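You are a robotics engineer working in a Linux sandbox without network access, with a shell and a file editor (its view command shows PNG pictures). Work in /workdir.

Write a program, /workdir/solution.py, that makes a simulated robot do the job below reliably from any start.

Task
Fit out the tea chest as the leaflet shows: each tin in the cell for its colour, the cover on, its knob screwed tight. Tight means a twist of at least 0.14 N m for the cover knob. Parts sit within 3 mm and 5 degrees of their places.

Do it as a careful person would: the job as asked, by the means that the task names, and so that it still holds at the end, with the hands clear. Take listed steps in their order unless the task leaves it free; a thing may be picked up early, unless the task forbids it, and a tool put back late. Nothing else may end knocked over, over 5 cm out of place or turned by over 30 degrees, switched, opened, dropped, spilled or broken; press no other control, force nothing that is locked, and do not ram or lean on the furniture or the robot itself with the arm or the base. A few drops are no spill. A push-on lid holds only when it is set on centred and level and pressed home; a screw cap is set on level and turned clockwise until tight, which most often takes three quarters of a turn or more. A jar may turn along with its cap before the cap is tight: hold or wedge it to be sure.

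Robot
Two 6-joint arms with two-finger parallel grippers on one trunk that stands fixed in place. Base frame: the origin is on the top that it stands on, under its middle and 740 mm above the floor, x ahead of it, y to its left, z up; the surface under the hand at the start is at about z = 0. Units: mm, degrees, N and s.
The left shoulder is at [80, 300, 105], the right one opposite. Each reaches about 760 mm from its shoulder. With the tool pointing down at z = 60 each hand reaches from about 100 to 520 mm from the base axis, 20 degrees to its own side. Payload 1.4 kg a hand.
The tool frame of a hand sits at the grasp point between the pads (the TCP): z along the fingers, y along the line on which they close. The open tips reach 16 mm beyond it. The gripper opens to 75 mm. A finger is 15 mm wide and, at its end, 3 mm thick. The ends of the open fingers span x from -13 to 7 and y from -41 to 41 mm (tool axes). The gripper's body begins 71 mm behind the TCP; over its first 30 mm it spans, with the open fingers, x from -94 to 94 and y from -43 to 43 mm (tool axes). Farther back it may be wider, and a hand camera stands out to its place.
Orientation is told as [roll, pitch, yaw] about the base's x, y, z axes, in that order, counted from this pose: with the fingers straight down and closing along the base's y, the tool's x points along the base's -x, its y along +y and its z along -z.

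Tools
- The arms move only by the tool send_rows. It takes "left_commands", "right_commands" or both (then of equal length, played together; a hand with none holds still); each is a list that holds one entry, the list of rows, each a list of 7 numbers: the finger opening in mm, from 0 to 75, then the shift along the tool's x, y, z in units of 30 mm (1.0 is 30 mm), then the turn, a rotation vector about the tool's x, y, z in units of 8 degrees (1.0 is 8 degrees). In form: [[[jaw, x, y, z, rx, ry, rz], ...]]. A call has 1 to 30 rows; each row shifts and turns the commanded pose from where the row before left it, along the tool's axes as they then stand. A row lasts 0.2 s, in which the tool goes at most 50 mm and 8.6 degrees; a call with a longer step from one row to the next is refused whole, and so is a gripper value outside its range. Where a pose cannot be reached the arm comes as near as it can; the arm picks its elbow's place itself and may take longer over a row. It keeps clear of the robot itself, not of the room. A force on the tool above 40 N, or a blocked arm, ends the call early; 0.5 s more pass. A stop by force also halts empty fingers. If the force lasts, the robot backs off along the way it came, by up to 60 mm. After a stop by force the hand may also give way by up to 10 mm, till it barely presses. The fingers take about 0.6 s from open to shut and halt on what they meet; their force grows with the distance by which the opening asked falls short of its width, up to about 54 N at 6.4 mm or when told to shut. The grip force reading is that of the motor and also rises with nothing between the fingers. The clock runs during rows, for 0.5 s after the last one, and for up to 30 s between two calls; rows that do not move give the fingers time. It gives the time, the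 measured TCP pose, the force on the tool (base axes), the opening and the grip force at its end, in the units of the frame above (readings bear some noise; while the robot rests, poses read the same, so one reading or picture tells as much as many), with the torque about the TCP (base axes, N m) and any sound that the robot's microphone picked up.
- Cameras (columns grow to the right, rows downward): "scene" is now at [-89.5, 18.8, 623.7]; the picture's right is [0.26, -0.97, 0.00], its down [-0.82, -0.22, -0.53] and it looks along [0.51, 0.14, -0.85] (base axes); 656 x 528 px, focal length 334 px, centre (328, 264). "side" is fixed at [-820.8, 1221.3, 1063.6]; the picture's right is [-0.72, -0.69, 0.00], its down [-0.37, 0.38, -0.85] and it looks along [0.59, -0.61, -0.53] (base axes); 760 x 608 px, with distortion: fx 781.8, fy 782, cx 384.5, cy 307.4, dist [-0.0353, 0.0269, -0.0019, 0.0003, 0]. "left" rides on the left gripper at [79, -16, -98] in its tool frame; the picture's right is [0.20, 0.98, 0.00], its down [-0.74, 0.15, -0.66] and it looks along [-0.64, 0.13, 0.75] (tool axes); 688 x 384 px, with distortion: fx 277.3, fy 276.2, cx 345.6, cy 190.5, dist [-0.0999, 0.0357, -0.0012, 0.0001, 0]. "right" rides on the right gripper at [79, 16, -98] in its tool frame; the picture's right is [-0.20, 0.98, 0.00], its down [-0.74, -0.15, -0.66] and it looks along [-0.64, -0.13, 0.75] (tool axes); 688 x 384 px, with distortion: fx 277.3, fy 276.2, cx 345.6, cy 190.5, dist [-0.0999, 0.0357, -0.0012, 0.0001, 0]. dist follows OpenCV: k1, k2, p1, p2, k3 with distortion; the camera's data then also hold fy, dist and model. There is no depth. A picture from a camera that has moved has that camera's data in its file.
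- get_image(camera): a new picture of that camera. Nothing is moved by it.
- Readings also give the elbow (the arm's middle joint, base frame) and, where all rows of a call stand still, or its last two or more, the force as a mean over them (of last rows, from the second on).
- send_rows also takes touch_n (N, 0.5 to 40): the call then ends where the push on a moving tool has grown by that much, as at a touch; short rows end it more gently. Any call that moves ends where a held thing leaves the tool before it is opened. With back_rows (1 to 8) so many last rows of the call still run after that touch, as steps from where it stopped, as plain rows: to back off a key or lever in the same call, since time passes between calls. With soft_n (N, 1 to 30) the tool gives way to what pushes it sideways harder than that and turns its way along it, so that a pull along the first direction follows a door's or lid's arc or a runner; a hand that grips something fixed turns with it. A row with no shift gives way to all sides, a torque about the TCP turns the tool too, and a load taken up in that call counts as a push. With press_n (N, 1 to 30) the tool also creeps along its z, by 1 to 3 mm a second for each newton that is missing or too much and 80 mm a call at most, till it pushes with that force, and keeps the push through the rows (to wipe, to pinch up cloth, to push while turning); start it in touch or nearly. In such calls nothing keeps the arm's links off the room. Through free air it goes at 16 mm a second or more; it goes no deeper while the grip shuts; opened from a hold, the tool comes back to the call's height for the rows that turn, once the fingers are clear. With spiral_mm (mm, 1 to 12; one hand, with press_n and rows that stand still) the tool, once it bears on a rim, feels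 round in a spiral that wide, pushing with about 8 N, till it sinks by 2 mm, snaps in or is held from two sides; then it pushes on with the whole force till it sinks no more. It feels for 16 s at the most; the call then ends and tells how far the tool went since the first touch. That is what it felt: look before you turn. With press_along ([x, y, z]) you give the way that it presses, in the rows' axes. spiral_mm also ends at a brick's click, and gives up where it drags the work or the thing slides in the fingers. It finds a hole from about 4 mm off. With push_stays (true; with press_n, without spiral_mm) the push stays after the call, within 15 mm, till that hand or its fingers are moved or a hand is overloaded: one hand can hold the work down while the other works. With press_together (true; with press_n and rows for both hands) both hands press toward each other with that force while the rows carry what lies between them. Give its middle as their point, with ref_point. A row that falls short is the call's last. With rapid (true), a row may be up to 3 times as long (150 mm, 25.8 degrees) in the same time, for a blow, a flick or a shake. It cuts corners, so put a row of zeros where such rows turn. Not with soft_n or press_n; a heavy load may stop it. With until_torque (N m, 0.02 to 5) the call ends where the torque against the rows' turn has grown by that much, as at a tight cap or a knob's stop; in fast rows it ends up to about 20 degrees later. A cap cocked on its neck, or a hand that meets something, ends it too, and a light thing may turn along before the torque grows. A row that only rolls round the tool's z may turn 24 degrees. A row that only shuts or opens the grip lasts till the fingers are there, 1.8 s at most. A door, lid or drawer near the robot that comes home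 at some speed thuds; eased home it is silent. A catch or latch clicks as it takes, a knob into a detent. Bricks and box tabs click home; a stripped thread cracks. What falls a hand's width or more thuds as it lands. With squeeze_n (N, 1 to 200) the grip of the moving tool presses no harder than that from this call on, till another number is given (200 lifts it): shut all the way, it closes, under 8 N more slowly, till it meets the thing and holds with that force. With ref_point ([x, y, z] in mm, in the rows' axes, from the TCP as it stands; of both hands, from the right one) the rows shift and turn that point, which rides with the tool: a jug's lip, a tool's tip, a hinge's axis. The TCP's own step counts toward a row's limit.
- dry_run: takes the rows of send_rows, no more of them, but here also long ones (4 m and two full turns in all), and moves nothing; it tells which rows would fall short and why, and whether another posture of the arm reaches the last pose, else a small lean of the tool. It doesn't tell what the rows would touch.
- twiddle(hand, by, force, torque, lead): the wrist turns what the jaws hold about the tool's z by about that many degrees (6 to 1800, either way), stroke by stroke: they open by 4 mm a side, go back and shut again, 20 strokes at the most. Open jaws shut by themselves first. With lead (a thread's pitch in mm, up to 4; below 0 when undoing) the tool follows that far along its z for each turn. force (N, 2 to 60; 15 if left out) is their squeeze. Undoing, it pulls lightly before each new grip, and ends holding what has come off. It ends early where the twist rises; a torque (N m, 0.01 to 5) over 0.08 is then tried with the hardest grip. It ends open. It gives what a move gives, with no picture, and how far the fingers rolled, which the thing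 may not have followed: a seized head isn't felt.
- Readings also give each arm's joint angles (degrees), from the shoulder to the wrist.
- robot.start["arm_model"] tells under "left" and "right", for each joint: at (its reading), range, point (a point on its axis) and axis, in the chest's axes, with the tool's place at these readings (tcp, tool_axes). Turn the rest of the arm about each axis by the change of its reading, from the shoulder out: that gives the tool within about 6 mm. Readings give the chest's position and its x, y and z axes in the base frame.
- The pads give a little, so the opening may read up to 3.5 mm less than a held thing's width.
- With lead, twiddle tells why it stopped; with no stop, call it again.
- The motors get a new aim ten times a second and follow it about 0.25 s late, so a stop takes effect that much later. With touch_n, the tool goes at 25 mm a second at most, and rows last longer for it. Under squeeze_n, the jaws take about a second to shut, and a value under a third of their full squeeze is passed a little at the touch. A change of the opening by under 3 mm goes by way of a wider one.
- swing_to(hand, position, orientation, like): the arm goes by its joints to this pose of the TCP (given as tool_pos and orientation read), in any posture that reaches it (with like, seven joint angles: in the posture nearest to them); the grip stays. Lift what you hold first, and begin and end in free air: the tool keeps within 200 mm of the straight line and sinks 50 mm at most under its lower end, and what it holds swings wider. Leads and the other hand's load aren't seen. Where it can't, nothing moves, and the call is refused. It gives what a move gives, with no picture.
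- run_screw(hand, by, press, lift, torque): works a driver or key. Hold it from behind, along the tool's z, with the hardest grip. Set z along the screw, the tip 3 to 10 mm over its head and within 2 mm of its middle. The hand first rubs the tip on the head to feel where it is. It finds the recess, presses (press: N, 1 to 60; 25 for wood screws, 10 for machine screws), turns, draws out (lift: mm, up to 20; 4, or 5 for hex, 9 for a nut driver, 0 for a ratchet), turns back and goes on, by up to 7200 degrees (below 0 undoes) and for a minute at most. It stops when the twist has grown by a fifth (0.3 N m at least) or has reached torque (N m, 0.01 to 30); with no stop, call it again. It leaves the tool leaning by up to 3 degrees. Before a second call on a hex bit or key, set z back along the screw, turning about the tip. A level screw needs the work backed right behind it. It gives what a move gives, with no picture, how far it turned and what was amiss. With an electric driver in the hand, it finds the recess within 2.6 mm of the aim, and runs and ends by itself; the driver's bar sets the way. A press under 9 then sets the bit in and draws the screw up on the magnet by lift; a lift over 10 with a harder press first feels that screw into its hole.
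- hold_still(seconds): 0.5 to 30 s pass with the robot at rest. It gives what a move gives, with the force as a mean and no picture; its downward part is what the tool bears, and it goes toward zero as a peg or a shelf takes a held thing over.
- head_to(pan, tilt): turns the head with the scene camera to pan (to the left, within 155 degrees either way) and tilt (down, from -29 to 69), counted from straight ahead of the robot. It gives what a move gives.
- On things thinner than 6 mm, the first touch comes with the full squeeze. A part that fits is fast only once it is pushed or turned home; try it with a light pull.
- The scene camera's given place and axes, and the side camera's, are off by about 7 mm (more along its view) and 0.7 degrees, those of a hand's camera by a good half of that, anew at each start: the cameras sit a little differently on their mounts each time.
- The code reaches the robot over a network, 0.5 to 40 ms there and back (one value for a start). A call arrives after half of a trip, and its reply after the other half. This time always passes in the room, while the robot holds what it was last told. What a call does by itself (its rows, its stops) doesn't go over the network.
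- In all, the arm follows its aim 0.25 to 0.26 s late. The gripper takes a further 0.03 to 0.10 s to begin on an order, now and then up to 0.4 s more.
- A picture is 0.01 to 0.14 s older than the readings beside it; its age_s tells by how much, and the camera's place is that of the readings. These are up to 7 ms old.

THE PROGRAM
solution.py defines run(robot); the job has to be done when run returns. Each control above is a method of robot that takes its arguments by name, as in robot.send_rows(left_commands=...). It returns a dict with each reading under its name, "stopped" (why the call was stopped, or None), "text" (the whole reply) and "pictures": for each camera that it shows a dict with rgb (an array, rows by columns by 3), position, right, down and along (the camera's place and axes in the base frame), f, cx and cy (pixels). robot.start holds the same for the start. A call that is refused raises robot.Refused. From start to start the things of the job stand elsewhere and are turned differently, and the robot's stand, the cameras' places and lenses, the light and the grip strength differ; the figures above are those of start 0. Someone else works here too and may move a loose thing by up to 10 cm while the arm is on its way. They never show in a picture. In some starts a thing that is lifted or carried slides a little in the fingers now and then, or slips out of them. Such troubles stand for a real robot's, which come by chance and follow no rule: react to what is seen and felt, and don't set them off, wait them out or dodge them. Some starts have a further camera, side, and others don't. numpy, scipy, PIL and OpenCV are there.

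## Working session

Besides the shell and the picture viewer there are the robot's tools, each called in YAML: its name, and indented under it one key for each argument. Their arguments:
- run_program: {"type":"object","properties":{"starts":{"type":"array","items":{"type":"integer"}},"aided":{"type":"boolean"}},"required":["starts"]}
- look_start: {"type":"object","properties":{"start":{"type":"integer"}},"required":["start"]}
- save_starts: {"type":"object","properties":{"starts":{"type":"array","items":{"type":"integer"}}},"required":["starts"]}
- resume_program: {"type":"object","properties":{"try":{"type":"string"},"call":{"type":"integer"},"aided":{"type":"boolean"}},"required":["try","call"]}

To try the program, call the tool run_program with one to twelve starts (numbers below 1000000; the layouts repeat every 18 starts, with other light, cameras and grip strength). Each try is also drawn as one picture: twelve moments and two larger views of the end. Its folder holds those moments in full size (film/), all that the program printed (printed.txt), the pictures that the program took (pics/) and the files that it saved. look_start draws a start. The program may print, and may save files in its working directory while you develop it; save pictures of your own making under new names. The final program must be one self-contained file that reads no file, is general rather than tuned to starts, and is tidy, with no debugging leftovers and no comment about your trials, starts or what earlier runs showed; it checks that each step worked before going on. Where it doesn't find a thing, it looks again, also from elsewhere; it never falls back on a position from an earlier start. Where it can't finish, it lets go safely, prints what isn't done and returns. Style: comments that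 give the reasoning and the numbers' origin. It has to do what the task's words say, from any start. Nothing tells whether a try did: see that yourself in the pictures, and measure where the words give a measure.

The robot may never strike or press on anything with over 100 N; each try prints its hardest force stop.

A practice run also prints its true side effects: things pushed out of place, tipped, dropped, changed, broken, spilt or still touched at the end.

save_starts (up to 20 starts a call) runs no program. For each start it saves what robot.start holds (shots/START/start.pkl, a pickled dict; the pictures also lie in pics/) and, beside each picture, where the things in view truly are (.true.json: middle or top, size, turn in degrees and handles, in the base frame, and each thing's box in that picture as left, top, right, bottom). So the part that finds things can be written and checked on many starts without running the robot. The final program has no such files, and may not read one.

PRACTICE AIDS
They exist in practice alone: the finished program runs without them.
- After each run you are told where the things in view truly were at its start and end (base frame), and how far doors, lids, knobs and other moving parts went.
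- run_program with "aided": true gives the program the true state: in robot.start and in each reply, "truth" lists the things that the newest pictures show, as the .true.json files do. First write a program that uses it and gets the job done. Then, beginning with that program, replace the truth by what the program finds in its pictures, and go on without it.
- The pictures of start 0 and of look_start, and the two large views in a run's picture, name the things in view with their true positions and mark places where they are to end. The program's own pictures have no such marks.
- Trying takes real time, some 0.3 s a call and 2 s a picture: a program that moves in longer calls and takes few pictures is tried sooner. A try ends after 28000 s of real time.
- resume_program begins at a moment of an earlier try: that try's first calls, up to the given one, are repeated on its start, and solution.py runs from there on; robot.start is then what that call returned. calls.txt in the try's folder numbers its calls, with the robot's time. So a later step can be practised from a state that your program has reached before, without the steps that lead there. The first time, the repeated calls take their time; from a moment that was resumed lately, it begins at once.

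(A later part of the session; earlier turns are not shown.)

```bash
cd /workdir && cat src/80_job.py
```

```text
# ---------------------------------------------------------------- the job


class Job(Handling):
    """The leaflet's steps."""

    def home_of(self, part, model):
        return part.twin_like(self.chest.pose @ part.home, model)

    def measure(self, arm):
        view = self.hand_view(arm)
        if not self.refit_load(arm, view):
            raise Setback("the %s doesn't sit in the fingers as it did" % arm.load.name)
        if not self.refit_chest(view):
            raise Missing(self.chest)

    def insert_divider(self, arm, home):
        """The grooves leave 0.6 mm a side, less than the arm can be aimed. So one end is
        dipped inside the chest and rubbed along the wall until it snaps into its groove;
        then the other end is swung about it until that drops in too."""
        divider = arm.load
        span, corner = 2 * divider.half, np.array([divider.half, 0, -divider.HALF_HEIGHT])

        def aim(along, aside, height, far_aside, far_height):
            """The tool's pose that puts the two lower corners so far from their places."""
            turn = spin(np.degrees([0, far_height - height, aside - far_aside]) / span)
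            return home @ frame(corner + [along, aside, height], turn) @ frame(-corner) @ inverse(arm.grip)

        def state():
            corners = np.array([corner, corner * [-1, 1, 1]])
            near, far = carry(inverse(home) @ divider.pose, corners) - corners
            note('   state', np.r_[near, far[1:]].round(1), 'F', (arm.force @ home[:3, :3]).round(1))  #DEV
            return np.r_[near, far[1:]]

        self.travel(arm, arm.reach(aim(-14, 0, 58, 0, 82)))
        arm.glide(aim(-14, 0, 48, 0, 70))
        self.measure(arm)
        home = self.home_of(divider, home)
        arm.settle(aim(-12, 0, 44, 0, 66), carry(arm.grip, corner), 2.0)
        state()
        arm.settle(aim(-10, 0, 31, 0, 54), carry(arm.grip, corner), 1.0)
        state()
        arm.push([aim(4, 0, 31, 0, 54)], 4)
        state()
        for width in (4, 7, 10):
            ends = []
            for side in (width, -width, width):
                arm.push([aim(5, side, 31, side, 54)], 4)
                ends.append(state()[1])
            if abs(ends[2] - ends[1]) < 3 and state()[0] > -3:
                break
        else:
            raise Setback("the %s doesn't find its groove" % divider.name)
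        groove = np.mean(ends[1:])
        for width in (4, 8, 12):
            arm.push([aim(5, groove, 31, groove, 44)], 3)
            state()
            for side, far in ((0, 34), (width, 30), (-width, 28), (width, 26), (0, 24)):
                arm.push([aim(5, groove, 31, groove + side, far)], 4)
                state()
            if state()[4] < 33.5:
                break
        else:
            raise Setback("the far end of the %s doesn't find its groove" % divider.name)
        far = state()[3]
        for height in (20, 10, 0, -8):
            arm.push([aim(0, groove, height, far, height)], 3)
            state()
        for depth in (-8, -14, -20):
            if state()[[2, 4]].max() < 3:
                break
            arm.push([aim(a, groove + b, depth, far + b, depth - 8) for a, b in ((6, 0), (0, 6), (-6, 0), (0, -6), (0, 0))], 2)
        if state()[[2, 4]].max() > 4:
            raise Setback("the %s doesn't go all the way down" % divider.name)
        self.let_go(arm, divider.LOOSE, 40)

    def lower_tin(self, arm, home):
        tin = arm.load
        others = [carry(self.chest.pose, other.home[:3, 3]) for other in self.done if other in self.tins]
        away = sum((unit(home[:3, 3] - place) for place in others if length(home[:3, 3] - place) < 70), np.zeros(3))
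        self.travel(arm, arm.reach(frame(12 * away + (tin.ABOVE + 4) * Z) @ home @ inverse(arm.grip)))
        arm.glide(raised(home @ inverse(arm.grip), tin.ABOVE))
        self.measure(arm)
        tool = self.home_of(tin, home) @ inverse(arm.grip)
        foot = carry(arm.grip, -35 * Z)
        arm.settle(raised(tool, 44), foot, 0.9)
        arm.push([raised(tool, 26)], 4)
        # If it has come down on a divider or a wall, it is slid about on that until it drops in.
        for offsets in np.split(np.linspace(4, 12, 24)[:, None] * circle(24, 0, 3 * 360), 8):
            miss = carry(arm.tool, foot) - carry(tool, foot)
            note('   tin', miss)  #DEV
            if miss[2] < 32.5:
                break
            arm.push([frame(offset - miss * [0.7, 0.7, 0]) @ raised(tool, 27) for offset in offsets], 3)
        else:
            raise Setback("the %s doesn't go into its cell" % tin.name)
        arm.push([raised(tool, -5)], 5)
        note('   tin', carry(arm.tool, foot) - carry(tool, foot))  #DEV
        self.let_go(arm, tin.LOOSE, 32)

    def measure_tins(self):
        """From over the cover's stud, the tins hide nearly all of the chest. So they are
        measured in it once more, from the side, and their lids then stand in for it."""
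        chest, places = self.chest, collections.defaultdict(list)
        for view in self.close_views(chest.place + 60 * Z, distances=(200, 280)):
            if self.refit_chest(view):
                for tin in self.tins:
                    chest.single_out(tin)
                    self.refit(tin, view, [1.5, 1.5, 0.6, 0.5, 0.5, 0.01])
                    places[tin].append(carry(inverse(chest.pose), tin.place))
                    tin.pose = chest.pose @ frame(np.median(places[tin], 0))
                    chest.take_in(tin)

    def lower_cover(self, arm, home):
        cover = arm.load
        self.travel(arm, arm.reach(raised(home @ inverse(arm.grip), cover.ABOVE)))
        self.measure(arm)
        arm.settle(raised(self.home_of(cover, home) @ inverse(arm.grip), 76), arm.grip[:3, 3], 3)
        for _ in range(6):
            arm.glide(raised(self.home_of(cover, home) @ inverse(arm.grip), 50), 40)
            self.measure(arm)
            home = self.home_of(cover, home)
            tool = home @ inverse(arm.grip)
            arm.settle(raised(tool, 44), arm.grip[:3, 3], 0.6)
            arm.push([raised(tool, 28)], 6)
            miss = change_between(home, cover.pose)
            note('   cover', miss, arm.force)  #DEV
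            if miss[2] < 33:
                break
        else:
            raise Setback("the cover doesn't go over the chest")
        arm.push([raised(tool, -12)], 8)
        note('   cover', change_between(home, cover.pose), arm.force)  #DEV
        self.let_go(arm, cover.LOOSE, 32)

    def lower_knob(self, arm, home):
        """Sets the knob on the stud and gives it a first turn, so that it stays there."""
        knob = arm.load
        self.travel(arm, arm.reach(raised(home @ inverse(arm.grip), knob.ABOVE)))
        for _ in range(4):
            view = self.hand_view(arm)
            if not self.refit_load(arm, view):
                raise Missing(knob)
            self.refit(self.cover, view, 0.6 * self.cover.DOUBT)
            home = knob.twin_like(self.seat(), home)
            tool = home @ inverse(arm.grip)
            arm.settle(raised(tool, 17), carry(arm.grip, -16 * Z), 0.6)
            arm.push([raised(tool, 10), raised(tool, -2)], 4)
            miss = change_between(home, knob.pose)
            note('   knob', miss, arm.force)  #DEV
            if miss[2] < 9.5 and length(miss[:2]) < 3.5:
                break
            arm.glide(raised(tool, knob.ABOVE - 8))
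        else:
            raise Setback("the knob doesn't go over the stud")
        tools = self.stroke(arm, raised(home, 2), inverse(arm.grip), 0)
        arm.push(tools, 2)
        self.let_go(arm, knob.LOOSE, 25)

    def seat(self):
        return self.cover.pose @ inverse(self.cover.home) @ self.knob.home

    def stroke(self, arm, seat, grasp, widest=80):
        """The tool's poses for as long a clockwise turn about the stud as the arm can make."""
        obstacles = self.obstacles(arm, self.knob)

        def is_free(tool):
            joints = arm.calibration.joints(tool)
            return (min(leeway(joints), leeway(arm.calibration.joints(raised(tool, 30)))) > 2
                    and arm.clearances([joints], obstacles, self.knob.LOOSE)[0] > 3)

        def sweep(yaws):
            return list(itertools.takewhile(is_free, (seat @ frame(axes=spin(yaw * Z)) @ grasp for yaw in yaws)))

        return sweep(range(8, widest + 1, 8))[::-1] + [seat @ grasp] + sweep(range(-8, -81, -8))

    def screw_knob(self):
        """Runs the knob down its six turns of thread, and then tightens it."""
        knob, seat = self.knob, self.seat()
        arm = min(self.arms, key=lambda one: length(seat[:3, 3] - carry(one.calibration.foot(), shoulder(one.side))))
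        seat = frame(seat[:3, 3] + 2 * Z, spin(heading(shoulder(arm.side) - seat[:3, 3]) * Z))
        grasp = max((hold(7 * Z, 6 * Z, tilt) for tilt in range(0, 31, 5)),
                    key=lambda one: len(self.stroke(arm, seat, one)))
        tools = self.stroke(arm, seat, grasp)
        note('screw', arm.name, len(tools), angle_between(grasp[:3, 2], -Z), arm.reach(tools[0]), arm.reach(tools[-1]))  #DEV
        arm.jaw = knob.WIDE
        self.travel(arm, arm.reach(raised(seat @ grasp, 30)))
        if self.refit(knob, self.hand_view(arm)):
            seat[:2, 3] = knob.place[:2]
            tools = self.stroke(arm, seat, grasp)
        arm.glide(seat @ grasp)
        back = tools[len(tools) // 2::-1]
        for _ in range(math.ceil(3300 / (8 * len(tools)))):
            arm.move([arm.reach(tool) for tool in back], 200)
            arm.set_jaw(0, squeeze_n=20)
            arm.push(tools[1:], 1)
            twist, back = arm.moment[2], tools[::-1]
            note('   stroke', twist, '%.2f' % (arm.aim - arm.joints)[5], arm.opening, change_between(tools[-1], arm.tool))  #DEV
            if arm.is_empty:
                raise Missing(knob)
            arm.set_jaw(knob.LOOSE, squeeze_n=200)
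            if twist > 0.15 or 8 * (len(tools) - 1) * (_ + 1) > 2160:
                arm.move([arm.reach(tool) for tool in back[:len(back) // 2]], 200)
                if self.tighten(arm, seat, grasp):
                    arm.glide(raised(arm.tool, 30), 50)
                    return
                back = tools[len(tools) // 2::-1]
        raise Setback("the knob doesn't get tight")

    def tighten(self, arm, seat, grasp):
        arm.settle(seat @ grasp, 0 * Z, 1.5)
        arm.set_jaw(0)
        twists = []
        for yaw in np.arange(-1.5, -30, -1.5):
            arm.push([seat @ frame(axes=spin(yaw * Z)) @ grasp], 2)
            twists.append(arm.moment[2])
            if twists[-1] > 0.4 or len(twists) > 4 and max(twists) < 0.17:
                break
        note('   tighten', np.array(twists))  #DEV
        arm.relax()
        arm.set_jaw(self.knob.LOOSE)
        return twists[-1] > 0.4 or np.median(twists) > 0.24

    def place_of(self, part):
        """The pose that a part should have once it is put in. The knob then rests on its thread."""
        return raised(self.seat(), 4) if part is self.knob else self.chest.pose @ part.home

    def confirm(self, part, views):
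        """Checks, in some views or else from further places, that a part sits where it should."""
        for view in itertools.chain(views, self.close_views(carry(self.place_of(part), part.probes.mean(0)))):
            if part is self.knob or self.refit_chest(view):
                part.pose = home = part.twin_like(self.place_of(part), part.pose)
                if self.refit(part, view, [2, 2, 2, 1, 1, 1]) and part.is_near(part.pose, home, 5, 4):
                    return
                note('confirm', part.name, False, change_between(home, part.pose))  #DEV
        raise Missing(part)

    def bring(self, part):
        """Brings a part to its place, in as many moves as that takes."""
        for _ in range(6):
            if not self.holder and part.is_near(part.pose, self.place_of(part), 7, 6):
                return self.confirm(part, [])
            move = self.plan(part, [self.options(part, self.place_of(part), part.ABOVE)])
            if move.cost > 35 and not self.holder and self.make_room(part):
                continue
            if move.cost == np.inf:
                raise Setback("no hold brings the %s to its place" % part.name, part)
            if not self.holder:
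                self.take(part, move)
                checkpoint(self, 'held ' + part.name)  #DEV
            if move.is_last:
                put = {Divider: self.insert_divider, Tin: self.lower_tin, Cover: self.lower_cover,
                       Knob: self.lower_knob}[type(part)]
                put(move.arm, move.goal)
                return self.confirm(part, [self.hand_view(move.arm)])
            self.set_down(move.arm, move.goal)
        raise Setback("the %s doesn't come into a hold that takes it to its place" % part.name)

    def back_out(self):
        """Gets the hands out of whatever they were at."""
        for arm in self.arms:
            if not arm.load and arm.jaw == 0:
                arm.set_jaw(min(arm.opening + 10, OPEN), squeeze_n=200)
            if arm.tool[2, 3] < 140:
                with contextlib.suppress(Setback):
                    arm.move([arm.lifted(arm.joints, height) for height in (15, 30, 45)], 50)

    def recover(self, part, doubtful):
        """After a setback: puts back a load that keeps failing, and looks again for what is in doubt."""
        arm = self.holder
        load = arm and arm.load
        self.back_out()
        checkpoint(self, 'recover')  #DEV
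        self.fumbles += 1
        if self.holder and (self.fumbles > 2 or load is not part):
            self.put_back(arm)
        elif self.holder:
            self.refit_load(arm, self.hand_view(arm))
        for thing in (self.chest, *self.parts):
            is_lost = thing.pose is None and thing in (self.chest, part)
            if (is_lost or thing in (doubtful, load)) and not (self.holder and thing is load):
                self.find_again(thing)

    def persist(self, step, part):
        """Does a step, and after each setback looks again and begins it anew."""
        self.mishaps, setback = [], Missing(part) if part.pose is None else None
        for _ in range(10):
            self.attempt = None
            try:
                if setback:
                    self.recover(part, setback.thing)
                return step()
            except Setback as latest:
                note('SETBACK', latest, truth(part.name))  #DEV
                # A thing that goes missing once says nothing against the way that was tried.
                if self.attempt and (setback or not latest.thing):
                    self.mishaps.append(self.attempt)
                setback = latest
        raise setback

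    def fit(self, part):
        if part is self.cover:
            self.measure_tins()
        self.persist(lambda: self.bring(part), part)
        if part is self.knob:
            checkpoint(self, 'on stud')  #DEV
            self.persist(self.screw_knob, part)
        elif part is not self.cover:
            self.chest.take_in(part)
        self.done.append(part)
        checkpoint(self, part.name)  #DEV

    def finish(self):
        """Puts back what is still in a hand, and takes the hands out of the way."""
        for _ in range(3):
            with contextlib.suppress(Setback, self.robot.Refused):
                self.back_out()
                if self.holder:
                    self.put_back(self.holder)
                for arm in self.arms:
                    self.rest(arm)
                return


def run(robot):
    job = Job(robot)
    try:
        job.survey()
        for part in job.parts:
            job.fit(part)
    except (Setback, robot.Refused) as trouble:
        left = [part.name for part in job.parts if part not in job.done]
        print("Gave up: %s. Not done: %s." % (trouble, ", ".join(left)))
    job.finish()
```

```bash
cd /workdir && cat src/60_bench.py
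```

```text
# ---------------------------------------------------------------- the workplace

Find = collections.namedtuple("Find", "merit pose")
APART = 33.0  # the robot halts its arms where their models are about 25 mm apart


class Bench:
    """What is known of the workplace, and how the arms get about and look around in it."""

    def __init__(self, robot):
        self.robot, self.dice = robot, np.random.default_rng(1)
        self.arms = [Arm(robot, "left"), Arm(robot, "right")]
        self.chest, self.cover, self.knob = Chest(), Cover("cover"), Knob("knob")
        self.dividers = [Divider(slot) for slot in range(4)]
        self.tins = [Tin(tea) for tea in TEAS]
        self.parts = [*self.dividers, *self.tins, self.cover, self.knob]  # in the leaflet's order
        head = np.array(robot.start["pictures"]["scene"]["position"])
        self.mast = [rod("mast", 0 * Z, 75 * Z, 48), rod("mast", 60 * Z, head - [45, 0, 110], 26),
                     rod("mast", head - [45, 0, 130], head + [-20, 0, 60], 50)]
        self.worktop = Thing("worktop", frame(), [Solid((0, 0, -50), (2000, 2000, 50))])
        self.fixtures = [self.worktop, *self.mast]
        self.board = self.leaflet = self.spots = None
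        self.racks, self.views, self.done = [], [], []
        self.mishaps = []   # (arm, posture) where the present step went wrong; these are shunned
        self.attempt = None  # the same for what is being tried now
        self.origin = None  # the tool's pose where the part in hand was taken
        self.fumbles = 0    # how many setbacks there have been since
        # While something hasn't been found, it may be anywhere, and as high as the cover's stud.
        self.unseen = [Thing("unseen", frame(), [Solid((0, 0, 0), (2000, 2000, 100))])]
        self.ceiling = True

    def place_fixtures(self):
        """The board lies under the chest, the leaflet leans behind it, and walls stand
        behind and to the right of the worktop."""
        kit = frame(self.chest.place * [1, 1, 0], self.chest.pose[:3, :3])
        self.board = Thing("board", kit, [Solid((25, 0, 0), (160, 430, BOARD_TOP))])
        self.leaflet = Thing("leaflet", nudged(kit, [196, 0, 0, 0, 30, 0]), [Solid((20, 0, 160), (20, 190, 160))])
        walls = Thing("walls", kit, [Solid((0, -720, 0), (2000, 100, 2000)), Solid((490, 0, 0), (100, 2000, 2000))])
        self.fixtures += [self.board, self.leaflet, walls]
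        self.spots = self.grounded(carry(kit, np.mgrid[-410:340:4, -570:580:4, 0:1].reshape(3, -1).T))
        for thing in (self.leaflet, self.mast[0], *[arm.body()[1] for arm in self.arms]):
            self.spots = self.spots[thing.distance(self.spots + 10 * Z) > 0]

    def grounded(self, points):
        """The points of the worktop or the board that lie under some points."""
        flat = points * [1.0, 1, 0]
        return flat + BOARD_TOP * Z * (self.board.distance(flat) < 0)[..., None]

    def things(self, *left_out):
        return [thing for thing in (self.chest, *self.parts, *self.racks)
                if thing.pose is not None and thing not in left_out]

    def other(self, arm):
        return self.arms[arm is self.arms[0]]

    def obstacles(self, arm, *left_out):
        """All that may be in an arm's way, but for the other arm, which can give way."""
        feet = [piece for one in self.arms for piece in one.body()[:2]]
        return self.things(arm.load, *left_out) + self.fixtures + self.unseen * self.ceiling + feet

    # ------------------------------------------------------------ getting about

    def asides(self, arm):
        """The postures into which an arm can step aside."""
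        postures = [REST + [swing, 0, 0, 0, 0, 0] for swing in (0, -25, -50, -80, 25)]
        return list(itertools.compress(postures, arm.clearances(postures, self.fixtures) > 20))

    def elbow_room(self, arm, postures):
        """For each posture of an arm, how far the other arm can get out of its way."""
        other = self.other(arm)
        return np.max([arm.clearances(postures, other.body(aside)[2:]) for aside in self.asides(other)], 0)

    def travel(self, arm, joints):
        """Takes an arm to a posture. The other one first steps aside if it must."""
        other = self.other(arm)
        asides = [other.joints, *self.asides(other)]
        rooms = [arm.clearances([arm.joints, joints], other.body(aside)[2:]) for aside in asides]
        for aside, (now, then) in sorted(zip(asides, rooms), key=lambda pair: -min(pair[1][1], 80)):
            way = then > APART and arm.route(joints, self.obstacles(arm) + other.body(aside, 20))
            if way and aside is not other.joints:
                retreat = now > APART and other.route(aside, self.obstacles(other) + arm.body(margin=20))
                if not retreat:
                    continue
                other.move(retreat, other.pace)
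            if way:
                return arm.move(way, arm.pace)
        if joints is REST or arm.is_resting:
            raise Setback("there is no free way for the %s arm" % arm.name)
        self.rest(arm)  # from there it leaves the other one most room to move
        return self.travel(arm, joints)

    def rest(self, arm):
        if not arm.is_resting:
            self.travel(arm, REST)

    def vantages(self, arm, target, distances, count):
        """Free postures, chosen at random, from which the hand's camera sees a point just
        past the fingertips."""
        dice, mount, found = self.dice, arm.calibration.mount(), []
        outward = heading(target - shoulder(arm.side))
        for _ in range(count):
            axes = (spin(outward * Z) @ spin([dice.uniform(-40, 40), dice.uniform(-50, 5), 0])
                    @ spin(dice.uniform(-115, 115) * Z) @ TOOL_DOWN)
            sight = axes @ mount[:3, :3] @ unit([dice.uniform(-0.3, 0.3), -0.3, 1])
            eye = target - sight * dice.uniform(*distances)
            if sight[2] < -0.6:
                joints = arm.calibration.joints(frame(eye - axes @ mount[:3, 3], axes))
                if leeway(joints) > 6 and arm.own_gap(joints) > 15:
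                    found.append(joints)
        if not found:
            return np.empty((0, 6))
        cargo = carry(arm.grip, arm.load.skin()) if arm.load else None
        room = np.minimum(arm.clearances(found, self.obstacles(arm), cargo=cargo), self.elbow_room(arm, found))
        return np.array(found)[room > 40]

    # ------------------------------------------------------------ looking

    def hand_view(self, arm):
        arm.play([arm.aim])  # lets the joints come to rest
        view = arm.view()
        view.screens += [*self.other(arm).body(), *arm.body()[:3], *self.mast, self.leaflet]
        return view

    def scene_views(self):
        for pan in (0, 40, -40):
            self.robot.head_to(pan=pan, tilt=58)
            self.robot.hold_still(seconds=0.5)  # a picture is older than its camera's pose
            picture = self.robot.get_image(camera="scene")["pictures"]["scene"]
            view = View(picture)
            view.screens = [*self.arms[0].body(), *self.arms[1].body(), *self.mast[:2]]
            keep(None, view, picture)  #DEV
            yield view

    def close_views(self, target, arm=None, distances=(200, 340), count=3):
        """Hand views of a point from postures far apart, the nearest unhindered one first."""
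        arms = [arm] if arm else sorted(self.arms, key=lambda one: length(target - shoulder(one.side)))
        for arm in arms:
            postures = self.vantages(arm, target, distances, 250)
            if len(postures):
                break
        else:
            return
        mount = arm.calibration.mount()
        around = target + 22 * circle(6)
        screens = [thing for thing in self.things() if thing.distance(target) > 5] + self.mast
        hidden = np.array([np.any([thing.hides((arm.calibration.tool(joints) @ mount)[:3, 3], around, 0)
                                   | np.zeros(6, bool) for thing in screens], 0).sum() for joints in postures])
        cost = 40 * hidden + np.abs(postures - arm.joints).max(1)
        for _ in range(count):
            joints = postures[cost.argmin()]
            cost = cost + 200 * np.exp(-length(postures - joints) / 60)
            yield from self.tour(arm, [joints])

    def sweep(self, arm, count=4):
        """Takes hand views of the parts of the worktop that have been seen least."""
        points = self.spots[::97] + 30 * Z
        postures = np.vstack([self.vantages(arm, target, (260, 400), 60)
                              for target in self.dice.choice(points, 60)])
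        trial, mount, gains = self.hand_view(arm), arm.calibration.mount(), []
        seen = sum(view.sharpness(points) for view in (trial, *self.views))
        for joints in postures:
            trial.pose = arm.calibration.tool(joints) @ mount
            gains.append(trial.sharpness(points))
        chosen = []
        for _ in range(count):
            best = np.exp(-(seen + gains) / 1.5).sum(1).argmin()
            seen = seen + gains[best]
            gains[best] = 0 * seen
            chosen.append(postures[best])
        self.views += self.tour(arm, chosen)

    def tour(self, arm, postures):
        """Hand views from some postures, always going on to the nearest one."""
        while postures:
            postures.sort(key=lambda joints: -np.abs(joints - arm.joints).max())
            with contextlib.suppress(Setback):  # one view fewer does no harm
                self.travel(arm, postures.pop())
                yield self.hand_view(arm)

    def perches(self, others, near):
        """Places near a point for the middle of something that rests on or against others."""
        places = near * [1, 1, 0] + np.mgrid[-200:200:6, -200:200:6, 18:140:6].reshape(3, -1).T
        others = [other for other in others if other.distance(near * [1, 1, 0]) < 240]
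        room = np.min([other.distance(places) for other in (*others, self.leaflet)], 0)
        return places[(room > 12) & (room < 40)]

    def spot(self, part, near, radius):
        """Searches the views for a part, within a radius of a point. Gives its finds, the
        best one first."""
        others = self.things(part) + self.mast[:2]
        ground = self.spots[self.spots[:, 2] >= BOARD_TOP * (part in self.dividers)]  # racks stand on the board
        searches = [(part.rests(), ground, 0), (part.upsets(), ground, 0)]
        if part.leanings() and part.last_seen is not None:
            searches.append((part.leanings(), self.perches(others, part.last_seen), 0.05))
        finds = []
        for rests, places, handicap in searches:
            places = places[length((places - near)[:, :2]) < radius]
            if rests and len(places) and all(find.merit < part.SURE for find in finds):
                for guess in guesses_for(part, self.views, rests, places, others):
                    doubt = part.DOUBT.copy()
                    if not handicap:  # on the ground, its height is known
                        doubt[:3] += (0.5 - doubt[:3]) * guess[2, :3] ** 2
                    merit, pose = borne_out(part, self.views, guess, doubt, others)
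                    finds.append(Find(merit - handicap, pose))
        for view in self.views:
            view.matches.clear()  # they take much memory
        finds.sort(key=lambda find: -find.merit)
        note('spot', part.name, *[('%.2f' % merit, pose[:3, 3].round(), pose[:3, 2]) for merit, pose in finds[:1]])  #DEV
        return finds

    def pin_down(self, part):
        """Searches all views for a part. Doubtful finds are looked at from close by, one
        after the other, until one of them convinces."""
        best, visited = Find(part.ENOUGH, None), []
        for find in self.spot(part, 0 * Z, np.inf):
            place = carry(find.pose, part.probes.mean(0))
            if best.merit > 0.62 or find.merit < 0.2 or len(visited) == 4:
                break
            if all(length(place - other) > 70 for other in visited):
                visited.append(place)
                if find.merit < 0.68:
                    self.views += self.close_views(place, count=2)
                closer = [find] if find.merit >= 0.68 else self.spot(part, place, 70)
                best = max([best, *closer], key=lambda one: one.merit)
        part.pose = best.pose
        return part.pose is not None

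    def find(self, parts):
        """Looks from more and more places until all the parts are found."""
        for _ in range(3):
            for arm in self.arms:
                with contextlib.suppress(Setback):
                    self.rest(arm)
            self.views += self.scene_views()
            # The plainest colours come last, when all else that looks like them is known.
            parts = [part for part in sorted(parts, key=lambda one: (one is self.knob, one.colour[0] is None))
                     if not self.pin_down(part)]
            if not parts:
                break
            for arm in self.arms:
                self.sweep(arm)

    def find_again(self, part):
        """Looks for a part that has been moved or has fallen: first around its last place."""
        if part.pose is not None:
            part.last_seen, part.pose = self.grounded(part.place), None
        self.views, self.ceiling = [], True
        for arm in self.arms:
            if not arm.load:
                arm.jaw = OPEN  # the fingers then hide least
        if part.last_seen is not None:
            self.views += self.close_views(part.last_seen + 30 * Z, distances=(260, 400))
        if not (self.views and self.pin_down(part)):
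            self.find([part])
        self.views, self.ceiling = [], part.pose is None
        if part.pose is None:
            raise Missing(part)

    def find_chest(self):
        places = np.mgrid[150:560:5, -500:500:5, BOARD_TOP:BOARD_TOP + 1].reshape(3, -1).T
        for swing in (0, 25):  # the second time with the hands elsewhere
            for arm in self.arms:
                arm.move([arm.lifted(arm.joints, 60), REST + [swing, 0, 0, 0, 0, 0]], 220)
            for view in self.scene_views():
                for guess in guesses_for(self.chest, [view], self.chest.rests(), places):
                    fit = Fit(self.chest, [view], guess, [5, 5, 8, 1, 1, 3])
                    note('chest', fit.pose[:3, 3], fit.merit, fit.exposed)  #DEV
                    if fit.merit > 0.4 and fit.exposed > 0.5:
                        # Its height is known, and tells how far along the line of sight it is.
                        middle = view.on_level(view.project(carry(fit.pose, 20 * Z)), BOARD_TOP + 20)[0]
                        self.chest.pose = frame(middle - 20 * Z, spin(heading(fit.pose[:3, 0]) * Z))
                        return self.place_fixtures()
        raise Setback("the tea chest is nowhere to be seen")

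    # ------------------------------------------------------------ calibrating

    def sight_chest(self, arm, view):
        """Notes how a view shows the chest, for the arm's calibration."""
        known, guess = len(arm.calibration.sightings), self.chest.pose
        if known < 3:  # the error may still be more than from dot to dot
            places = self.spots[length(self.spots - self.chest.place) < 90]
            guess = (guesses_for(self.chest, [view], self.chest.rests(), places) + [guess])[0]
        fit = Fit(self.chest, [view], guess, np.array([12, 12, 10, 2.5, 2.5, 3]) / (1 + known / 4))
        fit = Fit(self.chest, [view], fit.pose, [3, 3, 3, 1, 1, 1])
        note('sight', arm.name, change_between(self.chest.pose, fit.pose), fit.count, '%.2f' % fit.share)  #DEV
        if fit.count < 90 or fit.share < 0.7:
            return False
        weight = Calibration.weight(fit.spread, [0.3] * 3 + [0.06] * 3)
        arm.calibration.sightings.append(
            ((arm.joints, arm.lean), self.chest.pose, inverse(view.pose) @ fit.pose, weight))
        return True

    def calibrate(self, arm):
        """Looks at the chest from postures as unlike each other as can be, and fits the
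        arm's errors to what it sees of the chest and of its own fingers."""
        self.rest(self.other(arm))
        postures = self.vantages(arm, self.chest.place + 20 * Z, (220, 350), 900)
        # The first view, made with all errors still in, is the one nearest to the rest posture.
        chosen = [postures[length(postures - REST).argmin()]]
        while len(chosen) < 10:
            apart = np.min([length((postures - one) / postures.std(0)) for one in chosen], 0)
            chosen.append(postures[apart.argmax()])
        views = []
        for view in self.tour(arm, chosen):
            views.append((view, arm.joints, arm.lean))
            if self.sight_chest(arm, view):
                arm.calibration.see_fingers(view, arm.opening)
                arm.calibration.solve()
        for view, *posture in views:
            view.screens[0].pose = arm.calibration.tool(*posture)
            view.pose = view.screens[0].pose @ arm.calibration.mount()
            self.views.append(view)
        misses = arm.calibration.misses()
        note('calibrated', arm.name, arm.calibration.values, 'misses', np.sqrt((misses ** 2).mean(1)))  #DEV

    def survey(self):
        self.find_chest()
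        for arm in self.arms[::-1]:
            self.calibrate(arm)
        # All places count from the chest as the scene camera saw it, a few cm off at worst.
        # The arms' feet show by how much, and the mast stands between them.
        for piece in self.mast:
            piece.pose[:2, 3] += np.mean([arm.calibration.values[6:8] for arm in self.arms], 0)
        for arm in self.arms:
            self.sweep(arm)
            self.rest(arm)
        self.find(self.parts)
        self.views, self.ceiling = [], False
```

```bash
cd /workdir && cat src/70_handling.py src/42_hand.py
```

```text
# ---------------------------------------------------------------- picking and putting

# One carry: a hold (see there) is taken on the part at its start and let go at its goal.
Move = collections.namedtuple("Move", "cost arm hold start goal is_last")


class Handling(Bench):
    """Chooses holds, takes parts up and sets them down."""

    HOVER = 38.0  # over a hold: the tips are then about 20 mm over the part

    # ------------------------------------------------------------ planning

    @property
    def holder(self):
        return next((arm for arm in self.arms if arm.load), None)

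    def holds(self, part):
        """The holds on a part; if it is in a hand, first the one that it has now."""
        return ([inverse(self.holder.grip)] if self.holder else []) + part.holds()

    def awkwardness(self, arm, part, tools, opening, rise):
        """For some poses of the tool, how awkward it is to hold a part there and to draw off
        by a rise: near 0 in plenty of room, about 10 where it is tight, inf where it can't be."""
        costs, postures = np.full(len(tools), np.inf), {}
        # The hand comes from above, and its pads lean by 30 degrees at most.
        for number in np.flatnonzero((tools[:, 2, 2] < -0.45) & (np.abs(tools[:, 2, 1]) < 0.52)):
            tool = tools[number]
            low = arm.calibration.joints(tool)
            high = arm.calibration.joints(drawn_off(tool, rise)) if leeway(low) > 3 else None
            if leeway(high) > 3:
                own = min(arm.own_gap(low, opening + 4), arm.own_gap(high, opening + 4))
                if own > 3:
                    postures[number] = low
                    costs[number] = (12 / min(leeway(low), leeway(high)) + 8 * np.exp(-own / 6)
                                     + 15 * (1 + tool[2, 2]) + 8 * abs(tool[2, 1])
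                                     + max(0, 55 - high[2]) / 3  # stretched out, the arm aims badly
                                     + sum(8 * np.exp(-length(low - joints) / 40)
                                           for one, joints in self.mishaps if one is arm))
        if postures:
            near = [thing for thing in self.obstacles(arm, part) if thing.distance(tools[0, :3, 3]) < 400]
            gaps = arm.gaps(postures.values(), near, opening + 4)
            if length(tools[0, :3, 3] - shoulder(-arm.side)) < 250:
                gaps = np.vstack([gaps, self.elbow_room(arm, postures.values()) - APART - 10])
            costs[list(postures)] += np.where(gaps > 0, 7 * np.exp(-gaps / 3) + 2 * np.exp(-gaps / 12), np.inf).sum(0)
        return costs

    def options(self, part, pose, rise=HOVER):
        """For each arm and hold that works on a part at a pose: how awkward it is, and on
        which twin of the pose it is least so."""
        twins, holds, options = np.array(part.twins(pose)), np.array(self.holds(part)), {}
        openings = np.array([part.openings(hold)[0] for hold in holds])
        for arm, opening in itertools.product(self.arms, set(openings)):
            numbers = np.flatnonzero(openings == opening)
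            tools = (twins @ holds[numbers, None]).reshape(-1, 4, 4)
            costs = self.awkwardness(arm, part, tools, opening, rise).reshape(len(numbers), -1)
            options.update({(arm, number): (cost.min() + part.frailty(holds[number]), twins[cost.argmin()])
                            for number, cost in zip(numbers, costs) if cost.min() < np.inf})
        return options

    def free_spots(self, part, count):
        """Level places in front of the robot with much room around them, far apart and in easy
        reach. The first one suits both arms."""
        spots = self.spots[::7]
        spots = spots[(self.board.distance(spots) < 70) & (spots[:, 0] > 150)]
        level = np.ptp(self.grounded(spots[:, None] + 50 * circle(8))[..., 2], axis=1) == 0
        reach = np.array([length((spots - shoulder(arm.side))[:, :2]) for arm in self.arms])
        around = [thing for thing in self.obstacles(self.arms[0], part) if thing not in (self.worktop, self.board)]
        room = np.min([thing.distance(spots + 20 * Z) for thing in around], 0)
        worth = (np.minimum(room, 110) - np.abs(reach - 370).min(0) / 6 - length(spots - part.place) / 15
                 - 1000 * ~(level & (room > 45)))
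        chosen = [spots[(worth - np.maximum(reach.max(0) - 430, 0) / 2).argmax()]]
        while len(chosen) < count:
            worth = worth - 100 * np.exp(-length(spots - chosen[-1]) / 120)
            chosen.append(spots[worth.argmax()])
        return chosen

    def plan(self, part, ends):
        """The first move of the easiest way to one of some ends, each given by its options.
        Where no hold serves both there and here, the part is set down on the way, standing
        or lying, and taken anew."""
        taking = {(self.holder, 0): (0, part.pose)} if self.holder else self.options(part, part.pose)
        holds, stops = self.holds(part), []
        onward = collections.defaultdict(lambda: (np.inf, None, False))  # from each hold: cost, goal, is_last

        def offer(options, further, is_last):
            for key, (cost, twin) in options.items():
                if cost + further < onward[key][0]:
                    onward[key] = cost + further, twin, is_last

        def easiest(options):
            return min((Move(cost + onward[key][0], key[0], holds[key[1]], twin, *onward[key][1:])
                        for key, (cost, twin) in options.items()),
                       key=lambda move: move.cost, default=Move(np.inf, *[None] * 5))

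        for end in ends:
            offer(end, 0, True)
        for rests, bearable in ((part.rests(), 20), (part.upsets(), 32)):
            if taking and isinstance(part, Turned) and easiest(taking).cost > bearable:
                stops += self.stops(part, rests)
                for stop in stops * 3:  # up to three stops in a row, each counting 5
                    offer(stop, 5 + easiest(stop).cost, False)
        move = easiest(taking)
        note('plan', part.name, len(taking), '%.1f' % move.cost, *(() if move.cost == np.inf else (move.arm.name, 'home' if move.is_last else (move.goal[:3, 3].round(), move.goal[:3, 2]), 'tilt %.0f' % angle_between(move.hold[:3, 2], -Z), move.hold[:3, 3].round(), move.arm.calibration.joints(move.start @ move.hold).round(), move.arm.calibration.joints(move.goal @ move.hold).round())))  #DEV
        return move

    def stops(self, part, rests):
        """The options of a part at some free spots."""
        return [self.options(part, frame(spot) @ rest) for spot in self.free_spots(part, 4) for rest in rests]

    def make_room(self, part):
        """Sets aside a tin or the knob if that makes a part much easier to take."""
        def ease():
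            return min((cost for cost, _ in self.options(part, part.pose).values()), default=np.inf)

        cramped = ease()
        for other in self.things(part):
            if isinstance(other, Turned) and other.distance(part.place) < 200:
                pose, other.pose = other.pose, None
                freed, other.pose = ease(), pose
                if freed + 10 < cramped:
                    move = self.plan(other, self.stops(other, other.rests() + other.upsets()[:-1:3]))
                    if move.cost < 40:
                        self.take(other, move)
                        self.set_down(move.arm, move.goal)
                        return True
        return False

    # ------------------------------------------------------------ measuring on the way

    def refit(self, part, view, doubt=None):
        """Corrects a part's pose from a close view. False if it isn't about there."""
        variants = part.variants(part.pose, self.grounded(part.place)) if doubt is None else [(part.pose, doubt, 0)]
        fits = {Fit(part, [view], guess, doubt, self.things(part)): handicap for guess, doubt, handicap in variants}
        fit = max(fits, key=lambda one: (one.share + one.merit) / 2 + 0.02 * one.lines - fits[one])
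        pose = part.twin_like(fit.pose, part.pose)
        note('refit', part.name, change_between(part.pose, pose).round(1), fit.count, 'merit %.2f share %.2f exposed %.2f lines %d' % (fit.merit, fit.share, fit.exposed, fit.lines), np.array([f.share for f in fits]))  #DEV
        # A glare may bleach it and the fingers may hide much of it, so its edges count most.
        is_there = fit.merit > part.ENOUGH or fit.share > 0.65 and (fit.merit > 0.15 or fit.lines > 8)
        if is_there:
            part.pose = pose
        return is_there

    def refit_chest(self, view):
        """The chest stands loose, and what is left of the arm's error differs from place to
        place, so it is measured again wherever something goes in."""
        chest = self.chest
        level = frame([*chest.place[:2], BOARD_TOP], spin(heading(chest.pose[:3, 0]) * Z))
        fit = Fit(chest, [view], level, [3, 3, 1.5, 0.35, 0.35, 1], self.things(chest))
        note('chest', change_between(level, fit.pose), fit.count, '%.2f' % fit.share, np.sqrt(np.diag(fit.spread)))  #DEV
        if fit.count < 30 or fit.share < 0.45:
            return False
        chest.pose = fit.pose
        return True

    def refit_load(self, arm, view):
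        part, fits = arm.load, []
        for scale in (1, [4, 1, 4, 1, 4, 1], 0.6):  # the wide search is for a slide in the fingers
            fits.append(Fit(part, [view], part.pose, part.HELD_DOUBT * scale, self.things(part)))
            if fits[-1].share > 0.8:
                break
        fit = max(fits, key=lambda one: one.share + 0.04 * (one is fits[0]))
        note('load', part.name, change_between(part.pose, fit.pose), fit.count, '%.2f' % fit.share, np.sqrt(np.diag(fit.spread)), 'w', arm.opening)  #DEV
        if fit.share > 0.45:
            part.pose, arm.grip = fit.pose, inverse(arm.tool) @ fit.pose
        return fit.share > 0.45

    # ------------------------------------------------------------ taking and leaving

    def check_neighbours(self, part, view):
        """Someone may have moved a thing next to the part, and so perhaps under the hand."""
        for other in self.parts:
            if other.pose is not None and other is not part and other.distance(part.place) < 170:
                fit = Fit(other, [view], other.pose, other.DOUBT, self.things(other))
                note('   neighbour', other.name, '%.2f %.2f' % (fit.exposed, fit.merit)) if fit.exposed > 0.4 and fit.merit < 0.4 else 0  #DEV
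                if fit.exposed > 0.7 and fit.merit < 0.1:
                    raise Missing(other)

    def sight(self, part, move):
        """Brings the hand over a part and measures the part from there."""
        arm, part.pose = move.arm, move.start
        least = part.openings(move.hold)[0]

        def awkwardness():
            return self.awkwardness(arm, part, np.array([part.pose @ move.hold]), least, self.HOVER)[0]

        planned, hover = awkwardness(), arm.reach(drawn_off(part.pose @ move.hold, self.HOVER))
        # The wider the fingers are open, the less of the part they hide.
        arm.jaw = max(np.linspace(OPEN, least, 5), key=lambda jaw: min(self.room(arm, part, hover, jaw), 14))
        self.travel(arm, arm.lifted(hover, 20))
        for _ in range(3):
            expected = part.pose
            arm.glide(drawn_off(part.pose @ move.hold, self.HOVER))
            view = self.hand_view(arm)
            if not self.refit(part, view):
                raise Missing(part)
            if awkwardness() > planned + 6:
                raise Setback("the %s lies otherwise than it seemed" % part.name)
            if part.is_near(part.pose, expected, 4, 4):
                break
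        self.check_neighbours(part, view)

    def room(self, arm, part, posture, opening):
        return min(arm.clearances([posture], self.obstacles(arm, part, self.worktop, self.board), opening)[0],
                   2 * arm.own_gap(posture, opening))

    def take(self, part, move):
        """Grips a part and lifts it."""
        arm = move.arm
        self.attempt = arm, arm.reach(move.start @ move.hold)
        self.sight(part, move)
        tool, (least, most) = part.pose @ move.hold, part.openings(move.hold)
        # The fingers go down half way between the part and whatever is beside it.
        arm.jaw = max(np.linspace(most, least, 5),
                      key=lambda jaw: min(self.room(arm, part, arm.reach(tool), jaw), 3 + (jaw - least) / 2))
        arm.settle(drawn_off(tool, self.HOVER - 8), TIP * Z, 1.0 + (arm.jaw - least) / 12)
        arm.glide(tool, 40)
        miss = change_between(tool, arm.tool)
        note('at hold', miss.round(1), arm.jaw)  #DEV
        if length(miss[:3]) > 6:
            raise Setback("the fingers don't get round the %s" % part.name)
        if length(miss[[0, 2]]) > 1.5:
            arm.settle(tool, TIP * Z, 1.0)
        self.origin = arm.tool
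        arm.set_jaw(0)
        note('gripped', arm.opening, change_between(self.origin, arm.tool).round(1))  #DEV
        if arm.is_empty:
            raise Missing(part)
        # Closing centres the part between the pads, and leaves it as it was along them.
        along = change_between(self.origin, tool) * [1, 0, 1, 0, 1, 0]
        arm.bear(part, nudged(np.eye(4), along) @ inverse(move.hold))
        if part in self.dividers and part.rails:
            self.racks.append(Thing("rack", part.pose, part.rails))
            part.rails = []
        self.attempt, self.fumbles = (arm, arm.reach(move.goal @ move.hold)), 0
        arm.glide(drawn_off(arm.tool, self.HOVER - 8), 50)

    def let_go(self, arm, opening, rise):
        """Takes the strain off the arm, so that it doesn't spring, opens and draws off."""
        arm.relax()
        arm.bear(None)
        arm.set_jaw(opening)
        arm.glide(drawn_off(arm.tool, rise), 50)

    def set_down(self, arm, goal):
        self.travel(arm, arm.reach(drawn_off(goal @ inverse(arm.grip), self.HOVER - 8)))
        self.refit_load(arm, self.hand_view(arm))
        self.lower(arm, goal @ inverse(arm.grip))

    def put_back(self, arm):
        self.travel(arm, arm.reach(drawn_off(self.origin, self.HOVER - 8)))
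        arm.settle(drawn_off(self.origin, 20), TIP * Z, 1.0)
        self.lower(arm, self.origin)

    def lower(self, arm, tool):
        """Lowers the load until it bears on the ground, and lets go of it."""
        arm.push([raised(tool, 6), raised(tool, -7)], 4)
        if arm.tool[2, 3] > tool[2, 3] + 8:  # it is caught on an edge, as a divider on its rack
            arm.push([raised(tool, -7) @ frame(aside * Y) for aside in (7, -7, 0)], 4)
        self.let_go(arm, arm.load.openings(inverse(arm.grip))[1], self.HOVER)
@functools.cache
def hand_shape(side, opening):
    """The hand's solids, and points on its skin, in the tool's axes."""
    # A finger is a wedge. At each of these z it spans x from..to and is so thick.
    sections = ((TIP, -8, 6, 3), (-14, -33, 7, 7), (-41, -62, 8, 18), (-53, -97, 8, 23), (-73, -97, 8, 23))
    solids, skin = [], []
    for finger in (1, -1):
        rings = np.array([[(x, finger * (opening / 2 + y), z)
                           for x, y in ((far, 0), (near, 0), (near, thick), (far, thick / 2),
                                        (far / 2, thick))] for z, far, near, thick in sections])
        for ring, following, count in zip(rings, rings[1:], (5, 3, 2, 1)):
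            solids.append(Hull(np.vstack([ring, following])))
            skin += list(np.linspace(ring, following, count, endpoint=False))
    body = [Solid((-45, 0, -86), (52, 44, 15)),
            Solid((-44, 0, -135), (33, 33, 35), is_round=True),  # the grip's motor
            Solid((86, -17 * side, -99), (18, 18, 16)),          # the camera
            Solid((30, -10 * side, -111), (40, 10, 10))]         # its stalk
    return solids + body, np.vstack(skin + [solid.skin(37) for solid in body])


class Hand(Thing):
    """The gripper; its pose is the tool's."""

    # The fingers' outline as the hand's own camera sees it, y counted outward from the pad:
    # two corners along the pad's far edge, then three along the finger's back.
    OUTLINES = {1: ((-7.6, 0, 15.7), (-40.9, 0, -30), (7.2, 1.55, 14.1), (7.8, 6.0, -13.8), (8.7, 18.4, -46.2)),
                -1: ((-9.6, 0, 14.8), (-34.0, 0, -30), (7.85, 2.05, 13.1), (7.9, 6.9, -14.2), (8.0, 19.9, -45.6))}
    colour = (None, (0, 1), (0.001, 0.4))

    def __init__(self, side, opening, pose):
        solids, self.points = hand_shape(side, round(opening))
        super().__init__("hand", pose, solids)
        self.side, self.opening = side, opening

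    def facing_marks(self, eye):
        rows = []
        for finger, corners in self.OUTLINES.items():
            out = finger * self.side
            corners = (np.array(corners) + self.opening / 2 * Y) * [1, out, 1]
            for first, way in ((0, -out), (2, out), (3, out)):
                a, b = corners[first:first + 2]
                rows.append(line_marks(a + 0.06 * (b - a), b - 0.06 * (b - a), way * Y, DARK_INSIDE, 3.0))
        return np.vstack(rows)


def rod(name, a, b, radius):
    """A cylinder from one point to another."""
    way = unit(b - a)
    across = unit(np.cross(way, [0.1, 1, 0.01]))
    pose = frame((a + b) / 2, np.array([across, np.cross(way, across), way]).T)
    return Thing(name, pose, [Solid((0, 0, 0), (radius, radius, length(b - a) / 2), is_round=True)])
```

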